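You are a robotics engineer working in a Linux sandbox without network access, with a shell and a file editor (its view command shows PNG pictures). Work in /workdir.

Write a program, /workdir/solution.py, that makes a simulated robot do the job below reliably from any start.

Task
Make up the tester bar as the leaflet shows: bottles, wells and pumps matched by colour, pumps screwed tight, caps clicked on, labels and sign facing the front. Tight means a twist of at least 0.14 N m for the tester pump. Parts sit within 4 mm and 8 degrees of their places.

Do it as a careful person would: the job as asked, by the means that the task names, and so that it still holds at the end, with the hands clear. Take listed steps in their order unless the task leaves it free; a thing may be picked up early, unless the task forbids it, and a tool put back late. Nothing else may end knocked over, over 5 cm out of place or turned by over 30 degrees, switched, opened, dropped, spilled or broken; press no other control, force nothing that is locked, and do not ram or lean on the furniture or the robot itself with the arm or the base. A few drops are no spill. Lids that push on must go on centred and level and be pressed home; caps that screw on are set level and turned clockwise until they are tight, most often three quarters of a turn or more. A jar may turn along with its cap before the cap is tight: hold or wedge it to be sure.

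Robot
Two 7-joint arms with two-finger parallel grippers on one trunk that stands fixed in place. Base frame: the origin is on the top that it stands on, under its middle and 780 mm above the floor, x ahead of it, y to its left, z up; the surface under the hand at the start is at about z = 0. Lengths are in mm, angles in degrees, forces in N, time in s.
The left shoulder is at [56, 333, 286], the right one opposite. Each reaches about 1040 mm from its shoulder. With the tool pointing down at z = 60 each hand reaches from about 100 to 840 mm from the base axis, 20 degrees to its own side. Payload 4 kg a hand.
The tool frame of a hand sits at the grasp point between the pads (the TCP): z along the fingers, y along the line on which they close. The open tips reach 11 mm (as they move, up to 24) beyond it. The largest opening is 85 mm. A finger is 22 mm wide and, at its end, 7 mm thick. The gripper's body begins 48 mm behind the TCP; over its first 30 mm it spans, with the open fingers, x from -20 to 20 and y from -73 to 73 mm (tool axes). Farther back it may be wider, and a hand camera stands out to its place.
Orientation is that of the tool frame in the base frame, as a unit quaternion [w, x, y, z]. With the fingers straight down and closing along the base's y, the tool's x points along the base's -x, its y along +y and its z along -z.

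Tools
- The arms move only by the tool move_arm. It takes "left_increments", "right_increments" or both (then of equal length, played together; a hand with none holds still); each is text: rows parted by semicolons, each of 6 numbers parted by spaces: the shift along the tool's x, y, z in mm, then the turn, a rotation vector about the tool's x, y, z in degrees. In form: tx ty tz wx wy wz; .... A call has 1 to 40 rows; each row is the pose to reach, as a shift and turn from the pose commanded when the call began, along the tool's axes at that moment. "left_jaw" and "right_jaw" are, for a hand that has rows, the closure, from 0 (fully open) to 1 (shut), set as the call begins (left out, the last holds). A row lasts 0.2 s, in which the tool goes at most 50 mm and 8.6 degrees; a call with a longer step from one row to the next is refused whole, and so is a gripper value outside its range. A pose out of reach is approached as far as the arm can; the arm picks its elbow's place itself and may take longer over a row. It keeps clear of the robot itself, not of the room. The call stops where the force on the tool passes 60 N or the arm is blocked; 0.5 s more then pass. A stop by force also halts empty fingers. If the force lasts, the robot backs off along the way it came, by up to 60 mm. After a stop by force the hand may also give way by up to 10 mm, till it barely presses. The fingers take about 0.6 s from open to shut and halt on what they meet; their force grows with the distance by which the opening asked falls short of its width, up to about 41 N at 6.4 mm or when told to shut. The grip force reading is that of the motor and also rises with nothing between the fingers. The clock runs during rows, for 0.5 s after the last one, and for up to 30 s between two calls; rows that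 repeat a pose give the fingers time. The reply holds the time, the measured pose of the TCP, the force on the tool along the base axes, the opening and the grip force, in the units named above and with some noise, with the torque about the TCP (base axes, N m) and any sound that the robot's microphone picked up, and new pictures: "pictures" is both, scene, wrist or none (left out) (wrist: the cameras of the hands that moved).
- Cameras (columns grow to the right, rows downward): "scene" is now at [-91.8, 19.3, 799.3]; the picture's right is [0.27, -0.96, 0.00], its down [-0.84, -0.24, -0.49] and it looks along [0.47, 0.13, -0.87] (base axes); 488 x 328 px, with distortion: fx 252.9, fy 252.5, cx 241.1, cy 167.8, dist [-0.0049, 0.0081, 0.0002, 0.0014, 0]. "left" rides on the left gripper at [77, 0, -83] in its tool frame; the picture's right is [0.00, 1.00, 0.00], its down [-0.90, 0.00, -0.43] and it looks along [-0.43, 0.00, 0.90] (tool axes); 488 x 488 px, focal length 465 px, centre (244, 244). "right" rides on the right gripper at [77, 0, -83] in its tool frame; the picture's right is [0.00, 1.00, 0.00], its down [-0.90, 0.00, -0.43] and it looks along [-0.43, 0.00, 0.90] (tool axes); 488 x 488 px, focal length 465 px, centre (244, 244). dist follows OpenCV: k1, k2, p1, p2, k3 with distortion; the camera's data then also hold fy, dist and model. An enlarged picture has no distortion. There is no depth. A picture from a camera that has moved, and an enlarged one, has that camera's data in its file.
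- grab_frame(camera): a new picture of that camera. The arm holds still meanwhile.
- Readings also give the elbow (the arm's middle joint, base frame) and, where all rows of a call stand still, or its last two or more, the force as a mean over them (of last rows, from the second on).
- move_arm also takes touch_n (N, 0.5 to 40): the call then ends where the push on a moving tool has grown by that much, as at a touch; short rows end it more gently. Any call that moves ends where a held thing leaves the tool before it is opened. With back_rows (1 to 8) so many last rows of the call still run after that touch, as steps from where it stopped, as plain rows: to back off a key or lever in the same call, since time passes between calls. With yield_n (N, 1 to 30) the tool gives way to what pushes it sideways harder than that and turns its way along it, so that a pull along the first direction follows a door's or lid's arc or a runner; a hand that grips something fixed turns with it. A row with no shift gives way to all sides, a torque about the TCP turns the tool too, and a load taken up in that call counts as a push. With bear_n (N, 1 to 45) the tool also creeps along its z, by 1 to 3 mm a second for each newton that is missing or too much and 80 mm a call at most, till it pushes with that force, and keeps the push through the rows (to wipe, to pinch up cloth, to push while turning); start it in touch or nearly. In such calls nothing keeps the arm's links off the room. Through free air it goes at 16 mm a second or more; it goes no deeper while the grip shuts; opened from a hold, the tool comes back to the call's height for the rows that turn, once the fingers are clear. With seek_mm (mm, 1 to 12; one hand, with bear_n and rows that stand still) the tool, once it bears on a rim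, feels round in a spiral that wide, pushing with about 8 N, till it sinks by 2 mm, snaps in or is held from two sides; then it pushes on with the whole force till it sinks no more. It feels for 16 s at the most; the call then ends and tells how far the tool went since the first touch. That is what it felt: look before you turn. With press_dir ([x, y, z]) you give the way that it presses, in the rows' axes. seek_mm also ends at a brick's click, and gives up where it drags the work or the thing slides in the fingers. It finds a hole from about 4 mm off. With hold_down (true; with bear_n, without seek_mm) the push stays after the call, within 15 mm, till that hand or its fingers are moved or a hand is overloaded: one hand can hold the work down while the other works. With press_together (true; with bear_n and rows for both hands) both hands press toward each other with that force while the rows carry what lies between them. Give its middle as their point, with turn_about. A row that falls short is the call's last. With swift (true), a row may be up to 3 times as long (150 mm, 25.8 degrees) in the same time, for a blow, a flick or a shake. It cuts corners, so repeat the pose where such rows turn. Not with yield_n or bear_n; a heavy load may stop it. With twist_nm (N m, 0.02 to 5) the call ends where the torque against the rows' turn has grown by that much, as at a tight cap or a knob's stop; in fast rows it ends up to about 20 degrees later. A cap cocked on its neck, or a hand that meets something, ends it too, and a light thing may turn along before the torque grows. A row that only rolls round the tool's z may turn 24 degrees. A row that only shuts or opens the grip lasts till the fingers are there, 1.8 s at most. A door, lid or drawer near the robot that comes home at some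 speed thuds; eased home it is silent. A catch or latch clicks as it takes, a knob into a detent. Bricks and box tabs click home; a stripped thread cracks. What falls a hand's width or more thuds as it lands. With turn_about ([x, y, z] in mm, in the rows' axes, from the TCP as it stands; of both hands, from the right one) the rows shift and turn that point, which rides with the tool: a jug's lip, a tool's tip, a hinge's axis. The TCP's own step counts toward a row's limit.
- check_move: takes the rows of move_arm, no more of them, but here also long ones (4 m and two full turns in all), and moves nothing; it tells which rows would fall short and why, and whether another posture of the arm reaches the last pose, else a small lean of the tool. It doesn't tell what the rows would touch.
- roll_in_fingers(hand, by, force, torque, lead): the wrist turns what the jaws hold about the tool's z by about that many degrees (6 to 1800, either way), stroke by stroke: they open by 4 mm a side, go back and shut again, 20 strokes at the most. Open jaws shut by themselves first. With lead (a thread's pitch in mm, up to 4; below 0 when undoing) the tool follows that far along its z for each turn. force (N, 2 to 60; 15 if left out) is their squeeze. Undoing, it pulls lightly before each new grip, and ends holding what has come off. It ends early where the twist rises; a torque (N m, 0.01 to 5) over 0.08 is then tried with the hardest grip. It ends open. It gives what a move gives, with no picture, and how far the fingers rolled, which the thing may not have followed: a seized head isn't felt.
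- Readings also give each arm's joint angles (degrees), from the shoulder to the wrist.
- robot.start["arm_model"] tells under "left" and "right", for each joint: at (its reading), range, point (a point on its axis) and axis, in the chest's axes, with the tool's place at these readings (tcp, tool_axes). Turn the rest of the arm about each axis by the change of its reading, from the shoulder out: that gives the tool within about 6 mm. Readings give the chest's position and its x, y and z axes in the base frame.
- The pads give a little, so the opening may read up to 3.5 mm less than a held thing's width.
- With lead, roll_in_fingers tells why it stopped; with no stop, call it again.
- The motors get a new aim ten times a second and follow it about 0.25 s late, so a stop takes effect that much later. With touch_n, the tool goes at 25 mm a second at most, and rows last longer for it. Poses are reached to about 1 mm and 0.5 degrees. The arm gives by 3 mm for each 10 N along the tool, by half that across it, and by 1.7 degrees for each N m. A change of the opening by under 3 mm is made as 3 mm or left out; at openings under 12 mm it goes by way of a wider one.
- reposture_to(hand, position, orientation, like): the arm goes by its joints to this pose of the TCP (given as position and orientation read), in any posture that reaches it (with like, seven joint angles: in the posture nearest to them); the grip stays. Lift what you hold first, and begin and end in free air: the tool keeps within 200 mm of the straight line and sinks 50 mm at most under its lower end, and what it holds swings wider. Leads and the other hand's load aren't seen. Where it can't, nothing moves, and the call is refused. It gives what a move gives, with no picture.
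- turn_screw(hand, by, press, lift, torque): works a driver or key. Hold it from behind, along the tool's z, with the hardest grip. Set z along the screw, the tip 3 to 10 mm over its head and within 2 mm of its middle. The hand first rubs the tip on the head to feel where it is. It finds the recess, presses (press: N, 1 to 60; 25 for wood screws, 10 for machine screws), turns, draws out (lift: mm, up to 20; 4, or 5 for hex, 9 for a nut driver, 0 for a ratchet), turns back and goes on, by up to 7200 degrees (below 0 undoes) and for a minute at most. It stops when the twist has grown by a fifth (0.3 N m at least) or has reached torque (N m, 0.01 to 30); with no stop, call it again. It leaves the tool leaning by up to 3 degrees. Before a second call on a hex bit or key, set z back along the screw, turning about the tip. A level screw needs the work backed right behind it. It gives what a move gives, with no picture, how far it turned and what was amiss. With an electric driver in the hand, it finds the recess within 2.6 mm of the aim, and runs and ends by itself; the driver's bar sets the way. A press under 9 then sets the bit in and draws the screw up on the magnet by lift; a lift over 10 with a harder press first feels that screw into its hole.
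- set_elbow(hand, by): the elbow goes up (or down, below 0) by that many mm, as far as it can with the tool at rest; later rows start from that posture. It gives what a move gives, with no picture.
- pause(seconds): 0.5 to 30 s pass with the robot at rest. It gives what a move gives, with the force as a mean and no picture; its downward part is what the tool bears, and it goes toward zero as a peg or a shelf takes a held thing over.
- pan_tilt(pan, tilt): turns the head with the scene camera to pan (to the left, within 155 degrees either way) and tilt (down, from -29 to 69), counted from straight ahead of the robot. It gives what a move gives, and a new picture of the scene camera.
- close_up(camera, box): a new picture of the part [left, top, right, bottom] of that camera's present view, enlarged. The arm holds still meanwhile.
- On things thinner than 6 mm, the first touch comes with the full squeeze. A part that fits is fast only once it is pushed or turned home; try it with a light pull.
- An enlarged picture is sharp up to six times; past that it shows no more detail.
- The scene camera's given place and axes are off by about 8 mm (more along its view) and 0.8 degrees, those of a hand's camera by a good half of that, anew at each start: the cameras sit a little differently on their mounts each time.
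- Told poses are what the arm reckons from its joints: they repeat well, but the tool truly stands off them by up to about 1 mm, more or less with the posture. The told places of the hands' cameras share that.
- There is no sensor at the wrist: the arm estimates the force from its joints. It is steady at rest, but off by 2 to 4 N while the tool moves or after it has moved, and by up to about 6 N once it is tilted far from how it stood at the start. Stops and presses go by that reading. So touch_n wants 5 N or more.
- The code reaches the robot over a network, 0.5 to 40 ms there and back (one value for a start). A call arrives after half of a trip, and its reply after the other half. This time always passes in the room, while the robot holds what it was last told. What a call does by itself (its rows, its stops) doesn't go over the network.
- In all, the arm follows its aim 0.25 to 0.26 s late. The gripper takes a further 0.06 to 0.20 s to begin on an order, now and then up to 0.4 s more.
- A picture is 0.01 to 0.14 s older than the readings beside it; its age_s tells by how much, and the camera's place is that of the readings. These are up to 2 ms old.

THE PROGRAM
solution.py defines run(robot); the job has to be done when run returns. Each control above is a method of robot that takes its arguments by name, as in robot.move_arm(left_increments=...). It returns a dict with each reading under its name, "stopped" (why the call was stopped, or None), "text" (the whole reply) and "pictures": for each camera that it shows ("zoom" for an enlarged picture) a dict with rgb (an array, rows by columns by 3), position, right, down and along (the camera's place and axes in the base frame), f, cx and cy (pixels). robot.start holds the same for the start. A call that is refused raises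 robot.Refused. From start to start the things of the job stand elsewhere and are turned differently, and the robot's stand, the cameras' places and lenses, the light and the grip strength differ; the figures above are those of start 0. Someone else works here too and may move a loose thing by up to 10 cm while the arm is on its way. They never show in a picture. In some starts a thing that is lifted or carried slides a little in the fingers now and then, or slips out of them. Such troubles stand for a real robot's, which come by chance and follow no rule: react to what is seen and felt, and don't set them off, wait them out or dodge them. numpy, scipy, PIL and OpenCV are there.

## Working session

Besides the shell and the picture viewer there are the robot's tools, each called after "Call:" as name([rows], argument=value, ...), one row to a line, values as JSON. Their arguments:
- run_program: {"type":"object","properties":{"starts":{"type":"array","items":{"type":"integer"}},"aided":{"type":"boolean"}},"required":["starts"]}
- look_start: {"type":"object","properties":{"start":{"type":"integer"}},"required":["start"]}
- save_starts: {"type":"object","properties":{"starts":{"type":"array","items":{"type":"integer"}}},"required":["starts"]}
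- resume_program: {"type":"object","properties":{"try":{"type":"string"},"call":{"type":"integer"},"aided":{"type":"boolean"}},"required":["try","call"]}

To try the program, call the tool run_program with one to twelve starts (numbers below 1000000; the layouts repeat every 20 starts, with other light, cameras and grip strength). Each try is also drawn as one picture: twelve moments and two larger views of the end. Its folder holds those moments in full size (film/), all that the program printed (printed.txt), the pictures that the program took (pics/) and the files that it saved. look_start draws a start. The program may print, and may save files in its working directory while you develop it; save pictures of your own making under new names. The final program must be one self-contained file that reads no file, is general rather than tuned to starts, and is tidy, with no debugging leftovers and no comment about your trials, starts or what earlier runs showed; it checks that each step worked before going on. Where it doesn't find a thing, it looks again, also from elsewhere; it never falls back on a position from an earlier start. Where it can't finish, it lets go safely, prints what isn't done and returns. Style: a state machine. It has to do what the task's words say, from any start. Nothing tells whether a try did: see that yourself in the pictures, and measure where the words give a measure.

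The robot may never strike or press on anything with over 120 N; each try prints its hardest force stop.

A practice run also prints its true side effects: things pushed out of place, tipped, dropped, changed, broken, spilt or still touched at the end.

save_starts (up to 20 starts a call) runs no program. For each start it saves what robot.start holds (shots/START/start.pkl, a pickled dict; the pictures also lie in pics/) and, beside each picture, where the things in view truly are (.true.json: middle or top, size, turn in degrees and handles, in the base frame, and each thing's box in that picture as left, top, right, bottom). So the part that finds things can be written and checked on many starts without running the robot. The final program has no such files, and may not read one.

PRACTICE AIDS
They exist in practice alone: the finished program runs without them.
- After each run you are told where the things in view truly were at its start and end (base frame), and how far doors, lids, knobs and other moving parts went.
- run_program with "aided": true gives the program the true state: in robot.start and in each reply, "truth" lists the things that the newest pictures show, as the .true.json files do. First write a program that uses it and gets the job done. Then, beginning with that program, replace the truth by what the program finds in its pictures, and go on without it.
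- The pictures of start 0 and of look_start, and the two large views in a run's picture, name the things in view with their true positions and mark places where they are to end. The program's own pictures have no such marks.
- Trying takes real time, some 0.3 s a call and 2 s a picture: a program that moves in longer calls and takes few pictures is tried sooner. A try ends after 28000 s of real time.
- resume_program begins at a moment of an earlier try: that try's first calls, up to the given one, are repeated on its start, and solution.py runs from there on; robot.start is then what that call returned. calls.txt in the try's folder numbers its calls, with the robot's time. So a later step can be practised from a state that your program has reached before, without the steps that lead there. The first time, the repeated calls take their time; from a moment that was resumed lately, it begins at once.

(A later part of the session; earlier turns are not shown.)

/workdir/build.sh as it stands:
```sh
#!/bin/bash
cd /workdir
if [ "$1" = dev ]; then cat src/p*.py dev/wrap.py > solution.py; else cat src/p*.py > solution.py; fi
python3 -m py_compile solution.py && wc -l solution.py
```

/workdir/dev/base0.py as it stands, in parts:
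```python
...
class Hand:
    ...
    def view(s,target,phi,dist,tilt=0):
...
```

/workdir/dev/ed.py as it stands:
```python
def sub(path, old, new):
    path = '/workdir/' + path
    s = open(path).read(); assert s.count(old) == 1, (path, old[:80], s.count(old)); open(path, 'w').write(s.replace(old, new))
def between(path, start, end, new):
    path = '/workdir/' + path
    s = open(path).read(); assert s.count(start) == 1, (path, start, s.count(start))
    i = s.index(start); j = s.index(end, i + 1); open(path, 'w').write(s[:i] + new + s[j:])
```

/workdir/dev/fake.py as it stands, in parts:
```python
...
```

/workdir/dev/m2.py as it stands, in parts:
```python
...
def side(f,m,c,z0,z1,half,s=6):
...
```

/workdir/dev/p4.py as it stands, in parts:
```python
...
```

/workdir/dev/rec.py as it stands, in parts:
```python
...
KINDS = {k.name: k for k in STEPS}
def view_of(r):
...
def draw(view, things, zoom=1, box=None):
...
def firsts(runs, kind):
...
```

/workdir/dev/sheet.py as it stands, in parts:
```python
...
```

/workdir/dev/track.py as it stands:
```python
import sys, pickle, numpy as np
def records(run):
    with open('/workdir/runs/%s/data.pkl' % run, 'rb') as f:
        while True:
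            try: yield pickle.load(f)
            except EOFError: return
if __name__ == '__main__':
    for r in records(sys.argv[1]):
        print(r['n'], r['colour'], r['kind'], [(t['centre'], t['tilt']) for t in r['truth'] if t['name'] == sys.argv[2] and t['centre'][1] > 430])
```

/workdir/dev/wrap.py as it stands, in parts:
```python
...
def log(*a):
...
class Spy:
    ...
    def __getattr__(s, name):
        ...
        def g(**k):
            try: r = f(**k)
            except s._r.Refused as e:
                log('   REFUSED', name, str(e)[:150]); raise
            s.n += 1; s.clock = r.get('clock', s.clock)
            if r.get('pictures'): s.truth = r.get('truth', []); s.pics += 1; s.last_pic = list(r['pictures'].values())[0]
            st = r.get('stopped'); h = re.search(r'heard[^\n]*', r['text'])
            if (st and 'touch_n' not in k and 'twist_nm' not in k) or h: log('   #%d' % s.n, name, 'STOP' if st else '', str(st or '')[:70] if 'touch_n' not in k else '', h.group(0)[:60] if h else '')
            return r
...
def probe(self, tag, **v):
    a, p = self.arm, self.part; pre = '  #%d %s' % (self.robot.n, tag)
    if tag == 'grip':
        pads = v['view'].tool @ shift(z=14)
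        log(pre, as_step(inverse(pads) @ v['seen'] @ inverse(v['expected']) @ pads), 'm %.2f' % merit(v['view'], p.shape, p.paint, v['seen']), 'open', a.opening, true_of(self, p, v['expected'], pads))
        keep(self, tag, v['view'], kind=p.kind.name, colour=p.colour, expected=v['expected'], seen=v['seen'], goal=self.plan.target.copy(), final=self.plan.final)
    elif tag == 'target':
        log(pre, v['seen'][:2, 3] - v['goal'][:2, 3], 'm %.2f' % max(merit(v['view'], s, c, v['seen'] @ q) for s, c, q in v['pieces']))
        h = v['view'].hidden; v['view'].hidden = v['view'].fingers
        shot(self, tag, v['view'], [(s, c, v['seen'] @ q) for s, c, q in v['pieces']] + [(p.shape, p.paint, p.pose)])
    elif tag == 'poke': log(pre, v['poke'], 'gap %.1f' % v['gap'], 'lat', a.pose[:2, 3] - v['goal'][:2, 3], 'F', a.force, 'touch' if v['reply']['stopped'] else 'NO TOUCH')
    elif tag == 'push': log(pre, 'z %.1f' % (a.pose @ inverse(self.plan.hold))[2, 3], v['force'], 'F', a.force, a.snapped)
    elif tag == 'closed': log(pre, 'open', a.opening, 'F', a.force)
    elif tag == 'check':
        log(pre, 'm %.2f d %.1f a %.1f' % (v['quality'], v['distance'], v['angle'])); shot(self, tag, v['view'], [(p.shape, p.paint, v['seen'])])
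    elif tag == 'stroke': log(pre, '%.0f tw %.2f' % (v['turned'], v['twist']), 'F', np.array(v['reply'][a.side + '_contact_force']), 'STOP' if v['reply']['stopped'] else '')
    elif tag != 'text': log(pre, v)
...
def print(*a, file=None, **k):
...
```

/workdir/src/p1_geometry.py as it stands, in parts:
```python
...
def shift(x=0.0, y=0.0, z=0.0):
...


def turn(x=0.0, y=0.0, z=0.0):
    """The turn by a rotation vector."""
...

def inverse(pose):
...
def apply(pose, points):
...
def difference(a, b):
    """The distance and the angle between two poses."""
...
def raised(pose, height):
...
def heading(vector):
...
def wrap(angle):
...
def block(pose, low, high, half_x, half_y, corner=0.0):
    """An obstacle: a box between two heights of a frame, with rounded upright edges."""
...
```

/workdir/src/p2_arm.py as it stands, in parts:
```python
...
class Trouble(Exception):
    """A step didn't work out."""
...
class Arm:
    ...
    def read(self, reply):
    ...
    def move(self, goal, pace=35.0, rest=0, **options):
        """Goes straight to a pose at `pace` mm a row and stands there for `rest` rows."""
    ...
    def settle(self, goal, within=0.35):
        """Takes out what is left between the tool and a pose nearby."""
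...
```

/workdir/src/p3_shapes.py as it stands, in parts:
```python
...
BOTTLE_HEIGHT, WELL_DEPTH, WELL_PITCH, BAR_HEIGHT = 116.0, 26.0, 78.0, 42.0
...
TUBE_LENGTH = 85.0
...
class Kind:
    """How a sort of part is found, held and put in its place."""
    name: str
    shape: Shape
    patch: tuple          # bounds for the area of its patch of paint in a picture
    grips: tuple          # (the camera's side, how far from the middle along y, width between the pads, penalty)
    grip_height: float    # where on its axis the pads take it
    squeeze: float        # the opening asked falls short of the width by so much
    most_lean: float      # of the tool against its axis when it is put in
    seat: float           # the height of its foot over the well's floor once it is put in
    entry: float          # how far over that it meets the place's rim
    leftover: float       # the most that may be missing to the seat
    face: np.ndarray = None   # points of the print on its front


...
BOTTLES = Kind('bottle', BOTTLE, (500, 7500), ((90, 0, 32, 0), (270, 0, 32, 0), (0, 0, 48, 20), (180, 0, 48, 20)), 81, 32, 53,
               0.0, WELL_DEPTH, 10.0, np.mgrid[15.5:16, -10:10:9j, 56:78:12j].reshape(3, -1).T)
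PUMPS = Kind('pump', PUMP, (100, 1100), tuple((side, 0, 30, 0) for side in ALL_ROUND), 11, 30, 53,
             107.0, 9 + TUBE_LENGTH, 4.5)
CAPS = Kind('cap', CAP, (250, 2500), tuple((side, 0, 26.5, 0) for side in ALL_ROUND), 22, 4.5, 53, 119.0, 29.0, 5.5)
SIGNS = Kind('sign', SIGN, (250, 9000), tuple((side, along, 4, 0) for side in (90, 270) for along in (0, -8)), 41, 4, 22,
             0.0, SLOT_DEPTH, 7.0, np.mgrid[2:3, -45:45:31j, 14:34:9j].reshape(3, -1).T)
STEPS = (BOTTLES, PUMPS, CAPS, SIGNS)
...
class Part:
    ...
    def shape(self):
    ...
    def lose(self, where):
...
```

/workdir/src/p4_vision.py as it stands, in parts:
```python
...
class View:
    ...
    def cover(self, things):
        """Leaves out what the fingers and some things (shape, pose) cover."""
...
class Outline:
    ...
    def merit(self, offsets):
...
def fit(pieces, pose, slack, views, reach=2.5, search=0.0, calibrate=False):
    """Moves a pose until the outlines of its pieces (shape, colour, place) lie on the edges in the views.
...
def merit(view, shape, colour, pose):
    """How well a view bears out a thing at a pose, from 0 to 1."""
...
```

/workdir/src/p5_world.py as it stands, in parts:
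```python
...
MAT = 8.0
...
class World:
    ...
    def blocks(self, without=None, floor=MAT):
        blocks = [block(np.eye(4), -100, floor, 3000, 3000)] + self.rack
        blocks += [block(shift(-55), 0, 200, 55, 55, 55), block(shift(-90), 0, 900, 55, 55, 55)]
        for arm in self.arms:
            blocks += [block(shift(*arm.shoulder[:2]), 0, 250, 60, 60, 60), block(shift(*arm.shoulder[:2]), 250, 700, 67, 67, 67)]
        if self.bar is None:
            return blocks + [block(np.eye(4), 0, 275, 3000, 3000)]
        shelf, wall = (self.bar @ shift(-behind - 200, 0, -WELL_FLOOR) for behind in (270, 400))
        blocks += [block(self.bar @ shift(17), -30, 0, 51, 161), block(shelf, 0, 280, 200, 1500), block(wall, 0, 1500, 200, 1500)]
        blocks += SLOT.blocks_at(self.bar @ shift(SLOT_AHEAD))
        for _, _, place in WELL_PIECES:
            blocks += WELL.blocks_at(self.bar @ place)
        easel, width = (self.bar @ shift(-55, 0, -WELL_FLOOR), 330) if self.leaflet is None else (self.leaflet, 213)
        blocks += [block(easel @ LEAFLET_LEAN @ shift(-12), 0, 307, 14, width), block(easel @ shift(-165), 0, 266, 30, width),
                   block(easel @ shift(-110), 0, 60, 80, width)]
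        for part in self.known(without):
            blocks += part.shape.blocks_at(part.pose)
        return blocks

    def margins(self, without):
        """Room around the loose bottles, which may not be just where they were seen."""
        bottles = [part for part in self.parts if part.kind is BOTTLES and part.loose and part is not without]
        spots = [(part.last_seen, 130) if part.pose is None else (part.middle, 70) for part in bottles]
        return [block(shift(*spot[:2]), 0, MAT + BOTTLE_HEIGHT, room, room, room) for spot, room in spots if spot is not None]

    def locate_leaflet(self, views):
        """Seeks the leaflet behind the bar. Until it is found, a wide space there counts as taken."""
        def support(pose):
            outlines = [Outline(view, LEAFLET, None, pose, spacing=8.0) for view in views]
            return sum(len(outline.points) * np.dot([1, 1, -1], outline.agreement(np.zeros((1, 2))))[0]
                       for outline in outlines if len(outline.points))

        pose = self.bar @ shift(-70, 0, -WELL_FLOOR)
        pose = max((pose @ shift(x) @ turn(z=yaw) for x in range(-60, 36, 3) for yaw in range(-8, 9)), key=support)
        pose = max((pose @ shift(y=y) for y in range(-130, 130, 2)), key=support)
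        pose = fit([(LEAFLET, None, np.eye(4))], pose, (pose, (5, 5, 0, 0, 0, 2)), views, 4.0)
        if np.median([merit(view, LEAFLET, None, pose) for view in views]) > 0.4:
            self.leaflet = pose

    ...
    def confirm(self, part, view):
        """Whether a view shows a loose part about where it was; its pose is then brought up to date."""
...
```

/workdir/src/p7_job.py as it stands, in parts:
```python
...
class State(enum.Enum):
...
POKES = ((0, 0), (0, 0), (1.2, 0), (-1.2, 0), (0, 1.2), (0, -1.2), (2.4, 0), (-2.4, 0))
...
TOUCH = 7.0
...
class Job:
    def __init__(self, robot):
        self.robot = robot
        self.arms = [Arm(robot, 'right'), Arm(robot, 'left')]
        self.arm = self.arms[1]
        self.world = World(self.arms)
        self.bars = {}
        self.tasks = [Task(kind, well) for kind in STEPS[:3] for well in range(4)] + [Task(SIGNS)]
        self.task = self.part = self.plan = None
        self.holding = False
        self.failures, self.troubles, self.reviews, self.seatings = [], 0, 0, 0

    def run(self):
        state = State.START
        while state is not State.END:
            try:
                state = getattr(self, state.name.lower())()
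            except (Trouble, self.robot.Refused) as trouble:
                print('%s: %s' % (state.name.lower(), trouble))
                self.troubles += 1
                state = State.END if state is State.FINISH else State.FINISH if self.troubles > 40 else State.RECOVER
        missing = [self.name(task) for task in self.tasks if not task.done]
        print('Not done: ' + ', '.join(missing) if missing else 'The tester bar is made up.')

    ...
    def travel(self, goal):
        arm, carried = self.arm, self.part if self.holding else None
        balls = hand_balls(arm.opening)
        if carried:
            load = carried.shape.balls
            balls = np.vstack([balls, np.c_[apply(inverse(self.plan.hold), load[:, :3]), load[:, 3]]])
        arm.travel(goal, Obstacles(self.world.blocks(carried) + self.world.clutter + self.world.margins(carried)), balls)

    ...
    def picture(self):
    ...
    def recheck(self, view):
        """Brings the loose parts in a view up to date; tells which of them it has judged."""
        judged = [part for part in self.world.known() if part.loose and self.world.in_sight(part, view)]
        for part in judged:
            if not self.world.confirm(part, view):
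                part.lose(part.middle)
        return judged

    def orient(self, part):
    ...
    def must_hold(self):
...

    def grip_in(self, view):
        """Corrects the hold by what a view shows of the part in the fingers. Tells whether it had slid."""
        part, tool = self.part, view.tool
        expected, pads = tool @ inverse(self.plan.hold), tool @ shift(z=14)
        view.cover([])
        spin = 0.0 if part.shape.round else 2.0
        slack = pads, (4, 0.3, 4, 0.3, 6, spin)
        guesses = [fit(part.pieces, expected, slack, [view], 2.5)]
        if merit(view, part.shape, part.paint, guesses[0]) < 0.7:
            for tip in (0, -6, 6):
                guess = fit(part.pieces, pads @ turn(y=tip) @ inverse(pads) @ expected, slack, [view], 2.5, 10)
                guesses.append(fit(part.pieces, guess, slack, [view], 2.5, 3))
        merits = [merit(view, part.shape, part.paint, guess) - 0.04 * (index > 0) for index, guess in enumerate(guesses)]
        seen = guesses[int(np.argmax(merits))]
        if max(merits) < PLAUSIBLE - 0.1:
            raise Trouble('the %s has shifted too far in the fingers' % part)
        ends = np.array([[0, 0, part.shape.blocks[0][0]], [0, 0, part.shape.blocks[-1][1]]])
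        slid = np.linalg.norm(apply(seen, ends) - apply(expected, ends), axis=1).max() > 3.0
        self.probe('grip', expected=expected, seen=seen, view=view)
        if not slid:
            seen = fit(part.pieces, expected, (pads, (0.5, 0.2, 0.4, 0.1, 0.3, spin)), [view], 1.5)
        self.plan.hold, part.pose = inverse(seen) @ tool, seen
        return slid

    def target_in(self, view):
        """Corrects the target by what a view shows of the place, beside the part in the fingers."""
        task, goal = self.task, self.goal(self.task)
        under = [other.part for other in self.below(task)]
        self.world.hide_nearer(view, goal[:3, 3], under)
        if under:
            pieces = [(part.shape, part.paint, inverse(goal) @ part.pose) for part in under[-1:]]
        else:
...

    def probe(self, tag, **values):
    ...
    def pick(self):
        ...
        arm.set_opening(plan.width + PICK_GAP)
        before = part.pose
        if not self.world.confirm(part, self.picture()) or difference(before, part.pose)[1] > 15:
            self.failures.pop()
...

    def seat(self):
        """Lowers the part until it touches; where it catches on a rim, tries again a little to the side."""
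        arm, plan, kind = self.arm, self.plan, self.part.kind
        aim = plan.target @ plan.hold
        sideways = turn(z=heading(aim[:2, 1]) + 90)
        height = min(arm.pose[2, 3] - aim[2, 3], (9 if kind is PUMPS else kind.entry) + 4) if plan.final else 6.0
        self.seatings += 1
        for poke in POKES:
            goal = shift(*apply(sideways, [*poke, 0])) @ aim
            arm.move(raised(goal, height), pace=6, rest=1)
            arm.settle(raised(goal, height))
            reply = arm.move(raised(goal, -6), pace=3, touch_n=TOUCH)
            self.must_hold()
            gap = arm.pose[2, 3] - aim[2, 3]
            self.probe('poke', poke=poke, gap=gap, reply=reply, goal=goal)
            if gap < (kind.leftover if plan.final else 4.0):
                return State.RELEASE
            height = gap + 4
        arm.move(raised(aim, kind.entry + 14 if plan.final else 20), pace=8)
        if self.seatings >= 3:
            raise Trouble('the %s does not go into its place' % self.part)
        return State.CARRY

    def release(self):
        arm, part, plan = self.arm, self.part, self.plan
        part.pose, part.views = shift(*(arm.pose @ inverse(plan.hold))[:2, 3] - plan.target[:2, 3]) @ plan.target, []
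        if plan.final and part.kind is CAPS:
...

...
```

```bash
cd /workdir && python3 - <<'E'
exec(open('dev/ed.py').read())
sub('src/p5_world.py', "0, 250, 60, 60, 60), block(shift(*arm.shoulder[:2]), 250, 700, 67, 67, 67)]", "0, 250, 56, 56, 56), block(shift(*arm.shoulder[:2]), 250, 700, 63, 63, 63)]")
E
python3 dev/p4.py | grep -v "^\[" | cut -c1-150
cat > dev/g4.py <<'E'
exec(open('/workdir/dev/rec.py').read())
RUNS = ['014_start1', '014_start3', '014_start8', '014_start11']
ims = []
for kind in ('bottle', 'pump', 'cap', 'sign'):
    for k, (run, r) in enumerate(firsts(RUNS, kind)):
        if k in (0, 5, 9) or kind == 'sign' and k < 3:
            v = view_of(r); part = Part(KINDS[kind], r['colour'])
            ims.append(cv2.resize(draw(v, [(part.shape, part.paint, r['expected'])]), None, fx=.7, fy=.7, interpolation=cv2.INTER_AREA))
while len(ims) % 4: ims.append(ims[0] * 0)
cv2.imwrite('/tmp/a.png', np.vstack([np.hstack(ims[i:i + 4]) for i in range(0, len(ims), 4)])[:, :, ::-1])
E
python3 dev/g4.py
```

```text
0 0
   right (90 0 0: g4.5 l6) (90 -8 8: g3.5 l8) (270 0 0: g4.5 l42) (270 -8 -8: g3.5 l37)
   left 
   (29.77750482910412, 'left', False, array([ -0. ,  -8. ,  55. , 127.3, 127.3,   0. ])) 0.0589137077331543
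0 -50
   right (90 0 0: g4.5 l7) (90 -8 8: g3.5 l9) (270 0 0: g4.5 l43) (270 -8 -8: g3.5 l30)
   left 
   (30.451613305631792, 'left', False, array([ -0. ,  -8. ,  55. , 127.3, 127.3,   0. ])) 0.055819034576416016
-50 0
   right (90 0 0: g1.4 l1) (90 -8 8: g3.5 l2)
   left 
   (39.477172293909504, 'left', False, array([ -0. ,  -8. ,  55. , 127.3, 127.3,   0. ])) 0.05205416679382324
-50 -50
   right (90 0 0: g4.5 l2) (90 -8 8: g3.5 l4) (270 0 0: g4.5 l42) (270 -8 -8: g3.5 l29)
   left 
   (33.86324980229836, 'left', False, array([  -0. ,   -9.9,   54.9, -123.1, -123.1,   -8.6])) 0.04894733428955078
```

View /tmp/a.png

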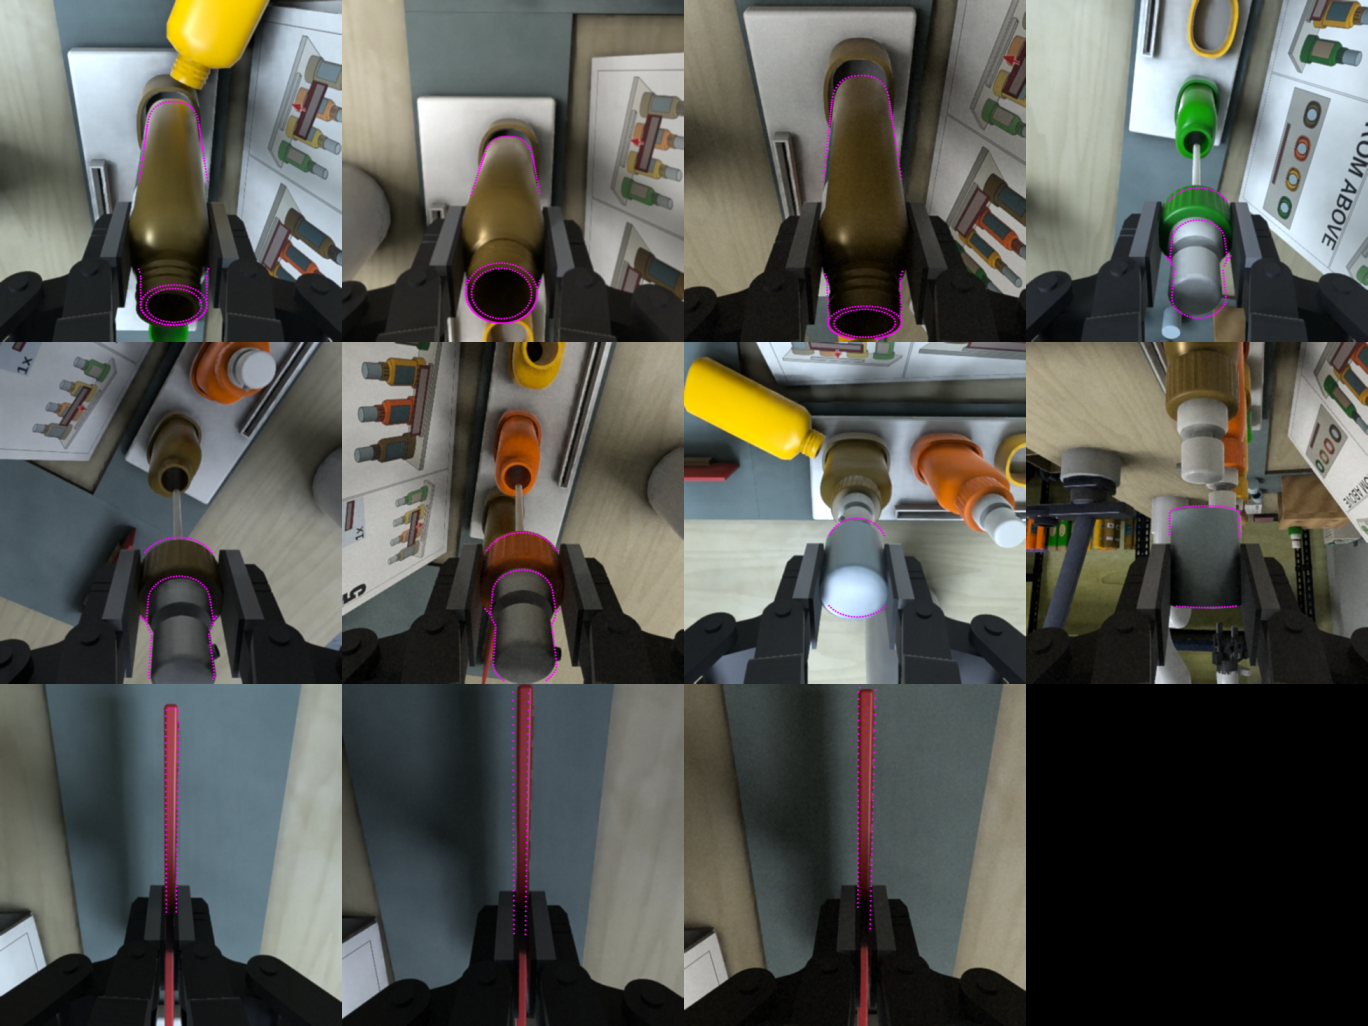

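```bash
cd /workdir && cat > dev/g5.py <<'E'
exec(open('/workdir/dev/rec.py').read())
RUNS = ['014_start1', '014_start3', '014_start8', '014_start11']
def estimate(part, view, expected):
    pads = view.tool @ shift(z=14)
    def judged(p): return merit(view, part.shape, part.paint, p), p
    tight = judged(fit(part.pieces, expected, (pads, (0.5, 0.2, 0.4, 0.1, 0.3, 0.5)), [view], 1.5))
    slack = pads, (3, 0.2, 3, 0.1, 3, 0.5)
    best = (0, None)
    for x, z, tip in ((0, 0, 0), (0, 6, 0), (5, 0, 0), (-5, 0, 0), (0, 0, 6), (0, 0, -6), (0, 12, 0)):
        g = fit(part.pieces, pads @ shift(x, 0, z) @ turn(y=tip) @ inverse(pads) @ expected, slack, [view], 3.0)
        best = max(best, judged(g), key=lambda e: e[0])
    return tight, best
kind = sys.argv[1]
for k, (run, r) in enumerate(firsts(RUNS, kind)):
    if k % 2 and kind != 'sign': continue
    v = view_of(r); part = Part(KINDS[kind], r['colour']); pads = v.tool @ shift(z=14); true = r['expected']
    out = []
    for x, z, tip in ((0, 0, 0), (0, 6, 0), (4, 0, 0), (-3, 3, 0), (0, 3, 6)):
        e = pads @ inverse(shift(x, 0, z) @ turn(y=tip)) @ inverse(pads) @ true
        (mt, pt), (ml, pl) = estimate(part, v, e)
        low = [0, 0, part.shape.blocks[0][0]]
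        d = apply(inverse(true) @ pl, low) - low; d = (true[:3, :3] @ d) @ (turn(z=heading(pads[:2, 1]) + 90))[:3, :3]
        out.append('%.2f>%.2f x%+4.1f z%+4.1f' % (mt, ml, d[0], d[2]))
    print(run[4:].ljust(7), r['colour'][:3], ' | '.join(out))
E
(python3 dev/g5.py bottle > /tmp/o1; python3 dev/g5.py cap >> /tmp/o1) & (python3 dev/g5.py pump > /tmp/o2; python3 dev/g5.py sign >> /tmp/o2); wait; cat /tmp/o1 /tmp/o2
```

```text
start1  bro 0.40>0.48 x-3.7 z-1.6 | 0.22>0.41 x+10.5 z+3.7 | 0.27>0.45 x-2.8 z-1.4 | 0.41>0.44 x+13.1 z+3.1 | 0.34>0.45 x-6.1 z+6.3
start3  gre 0.58>0.60 x-0.4 z-1.3 | 0.25>0.60 x-0.4 z-1.3 | 0.36>0.65 x-8.6 z-1.1 | 0.42>0.62 x-0.4 z-1.3 | 0.46>0.66 x-8.3 z-1.0
start8  bro 0.45>0.49 x+1.9 z+1.6 | 0.35>0.50 x-6.8 z+1.1 | 0.45>0.51 x-0.2 z-1.8 | 0.25>0.47 x+2.3 z+1.8 | 0.40>0.54 x-9.4 z+0.8
start8  bro 0.66>0.69 x-0.1 z-0.5 | 0.21>0.69 x-0.1 z-0.5 | 0.22>0.69 x-0.1 z-0.5 | 0.45>0.51 x+6.5 z+1.9 | 0.46>0.68 x-0.1 z-0.5
start11 yel 0.64>0.67 x+0.1 z-1.1 | 0.22>0.68 x+0.2 z-1.0 | 0.27>0.67 x+0.1 z-1.1 | 0.33>0.67 x+0.2 z-1.0 | 0.42>0.67 x+0.1 z-1.0
start11 bro 0.69>0.71 x-5.8 z-1.7 | 0.20>0.70 x+0.1 z-0.2 | 0.24>0.71 x-7.1 z-2.0 | 0.49>0.70 x+0.1 z-0.2 | 0.52>0.73 x-7.8 z-2.2
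start1  blu 0.40>0.52 x-1.6 z-0.5 | 0.12>0.52 x+0.1 z+4.3 | 0.21>0.52 x-1.9 z-2.5 | 0.38>0.52 x-0.0 z+3.8 | 0.41>0.52 x-0.9 z+1.1
start3  blu 0.60>0.71 x-0.2 z+2.3 | 0.11>0.72 x+0.3 z+3.5 | 0.22>0.70 x-0.7 z+0.4 | 0.43>0.71 x-0.5 z+1.1 | 0.41>0.70 x+0.0 z+2.8
start11 blu 0.45>0.56 x+1.2 z+0.3 | 0.06>0.56 x+1.3 z+0.5 | 0.06>0.56 x+1.1 z+0.3 | 0.39>0.56 x+1.1 z+0.2 | 0.18>0.56 x+1.3 z-0.0
start11 blu 0.72>0.83 x+2.6 z-1.5 | 0.28>0.82 x+2.8 z-2.3 | 0.34>0.84 x+2.6 z-1.8 | 0.71>0.83 x+2.6 z-1.9 | 0.47>0.79 x+0.0 z-3.1
start1  gre 0.42>0.50 x+0.9 z+0.0 | 0.23>0.50 x+0.7 z+0.4 | 0.26>0.50 x+0.9 z-0.2 | 0.36>0.50 x+0.5 z+0.4 | 0.29>0.50 x+0.6 z+0.5
start1  bro 0.64>0.68 x-1.1 z-0.1 | 0.21>0.69 x-1.0 z+0.1 | 0.27>0.68 x-0.8 z-0.3 | 0.35>0.68 x-1.1 z+0.2 | 0.49>0.68 x-1.3 z+0.7
start3  ora 0.49>0.52 x+4.6 z-4.1 | 0.24>0.52 x+3.9 z-4.4 | 0.30>0.60 x+12.5 z-17.0 | 0.47>0.50 x+4.6 z-3.6 | 0.30>0.50 x+3.5 z-3.8
start3  yel 0.68>0.71 x-1.5 z-0.4 | 0.31>0.70 x-1.5 z-0.3 | 0.30>0.71 x-1.5 z-0.4 | 0.42>0.70 x-1.5 z-0.3 | 0.43>0.70 x-1.8 z-0.3
start11 bro 0.69>0.71 x-1.1 z-0.3 | 0.36>0.71 x-1.3 z-0.2 | 0.32>0.72 x-1.2 z-0.4 | 0.31>0.71 x-1.5 z-0.1 | 0.48>0.71 x-1.4 z-0.1
start11 yel 0.64>0.68 x+0.7 z-0.1 | 0.32>0.68 x+0.4 z-0.0 | 0.30>0.67 x+0.4 z-0.0 | 0.44>0.67 x+0.7 z-0.0 | 0.40>0.67 x+0.4 z+0.0
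start1  red 0.67>0.71 x+1.7 z+2.7 | 0.69>0.72 x+1.8 z+7.3 | 0.66>0.71 x+1.7 z+2.9 | 0.64>0.73 x+1.8 z+5.2 | 0.59>0.72 x+1.7 z+5.1
start3  red 0.32>0.35 x+3.1 z-0.3 | 0.33>0.44 x-3.1 z+5.1 | 0.33>0.35 x-3.2 z-0.7 | 0.33>0.41 x-1.9 z+3.4 | 0.32>0.43 x+0.7 z+3.7
start11 red 0.80>0.87 x-1.0 z-5.5 | 0.70>0.87 x-1.0 z-5.5 | 0.79>0.84 x-1.8 z-1.0 | 0.77>0.86 x+4.0 z-7.7 | 0.84>0.88 x-3.2 z-2.5
```

```bash
cd /workdir && python3 - <<'E'
exec(open('dev/ed.py').read())
J = 'src/p7_job.py'
between(J, "POKES = ", "TOUCH = ", """POKES = ((0, 0), (1, 0), (-1, 0), (0.5, 0.8), (-0.5, -0.8), (-0.5, 0.8), (0.5, -0.8), (2, 0), (-2, 0))
WIDE_POKES = ((3, 0), (-3, 0), (1.5, 0.8), (-1.5, -0.8), (-1.5, 0.8), (1.5, -0.8), (0, 1.7), (0, -1.7), (4, 0), (-4, 0))
SLIDES = ((0, 0, 0), (0, 6, 0), (0, 12, 0), (5, 0, 0), (-5, 0, 0), (0, 0, 6), (0, 0, -6))
MOST_TROUBLES = 8
""")
between(J, "    def grip_in(self, view):", "    def target_in", '''    def grip_in(self, view):
        """Corrects the hold by what a view shows of the part in the fingers. Tells whether it had slid."""
        part, pads = self.part, view.tool @ shift(z=14)
        expected = view.tool @ inverse(self.plan.hold)
        view.cover([])

        def judged(slide, spreads, reach):
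            start = pads @ shift(slide[0], 0, slide[1]) @ turn(y=slide[2]) @ inverse(pads) @ expected
            pose = fit(part.pieces, start, (pads, spreads), [view], reach)
            return merit(view, part.shape, part.paint, pose), pose

        firm, near = judged(SLIDES[0], (0.5, 0.2, 0.4, 0.1, 0.3, 0.5), 1.5)
        loose, far = max((judged(slide, (3, 0.2, 3, 0.1, 3, 0.5), 3.0) for slide in SLIDES), key=lambda entry: entry[0])
        slid = loose > firm + (0.05 if self.seatings else 0.15)
        part.pose = far if slid else near if part.shape.round else expected
        self.probe('grip', expected=expected, seen=part.pose, view=view, firm=firm, loose=loose)
        self.plan.hold = inverse(part.pose) @ view.tool
        return slid

''')
sub(J, """            if not self.world.confirm(part, view):
                part.lose(part.middle)
                return
            eye""", """            self.world.confirm(part, view)
            eye""")
between(J, "    def seat(self):", "    def release", '''    def seat(self):
        """Lowers the part until it touches; where it catches on a rim, tries again a little to the side."""
        arm, plan, kind = self.arm, self.plan, self.part.kind
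        aim = plan.target @ plan.hold
        sideways = turn(z=heading(aim[:2, 1]) + 90)
        height = arm.pose[2, 3] - aim[2, 3]
        pokes = [np.array(poke) * kind.play for poke in POKES + WIDE_POKES * bool(self.seatings)]
        pokes.sort(key=lambda poke: np.linalg.norm(poke - self.offsets.get((arm, kind), 0) * 0.7))
        self.seatings += 1
        for poke in pokes:
            goal = shift(*apply(sideways, [*poke, 0])) @ aim
            arm.settle(raised(goal, height))
            reply = arm.move(raised(goal, -8), pace=3, touch_n=TOUCH)
            self.must_hold()
            gap = arm.pose[2, 3] - aim[2, 3]
            self.probe('poke', poke=poke, gap=gap, reply=reply, goal=goal)
            if gap < (kind.leftover if plan.final else 8.0):
                self.offsets[arm, kind] = poke
                return State.RELEASE
            height = gap + 4
        if self.seatings >= 3:
            raise Trouble('the %s does not go into its place' % self.part)
        arm.move(raised(arm.pose, 15), pace=8)
        return State.CARRY

''')
sub(J, "self.failures, self.troubles, self.reviews, self.seatings = [], 0, 0, 0", "self.failures, self.offsets, self.troubles, self.seatings = [], {}, 0, 0")
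sub(J, "self.troubles > 40", "self.troubles > 60")
sub(J, """        before = part.pose
        if not self.world.confirm(part, self.picture()) or difference(before, part.pose)[1] > 15:""", """        before = part.pose
        if not self.world.confirm(part, self.picture()) or difference(before, part.pose)[1] > 15:""")
S = 'src/p3_shapes.py'
sub(S, """    face: np.ndarray = None""", """    play: float           # how far it may be off to the side and still go in
    face: np.ndarray = None""")
sub(S, "WELL_DEPTH, 10.0, np", "WELL_DEPTH, 14.0, 2.4, np")
sub(S, "9 + TUBE_LENGTH, 4.5)", "9 + TUBE_LENGTH, 4.5, 1.2)")
sub(S, "29.0, 5.5)", "29.0, 5.5, 1.2)")
sub(S, "SLOT_DEPTH, 7.0, np", "SLOT_DEPTH, 7.0, 2.0, np")
between('src/p5_world.py', "    def margins(self, without):", "    def locate_leaflet", '''    def margins(self):
        """Room around the places where bottles were lost from sight."""
        spots = [part.last_seen for part in self.parts if part.kind is BOTTLES and part.pose is None and part.last_seen is not None]
        return [block(shift(*spot[:2]), 0, MAT + BOTTLE_HEIGHT, 130, 130, 130) for spot in spots]

''')
sub(J, "self.world.margins(carried)", "self.world.margins()")
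W = 'dev/wrap.py'
sub(W, "'m %.2f' % merit(v['view'], p.shape, p.paint, v['seen']), 'open'", "'m %.2f>%.2f' % (v['firm'], v['loose']), 'open'")
sub(W, """str(st or '')[:70] if 'touch_n' not in k else '', h.group(0)[:60] if h else '')""", """str(st or '')[:70] if 'touch_n' not in k else '', h.group(0)[:60] if h else '', 'L', r['left_position'], 'R', r['right_position']) if st and 'snap' not in r['text'] else log('   #%d' % s.n, h.group(0)[:60] if h else '')""")
E
./build.sh dev
```

```text
1797 solution.py
```

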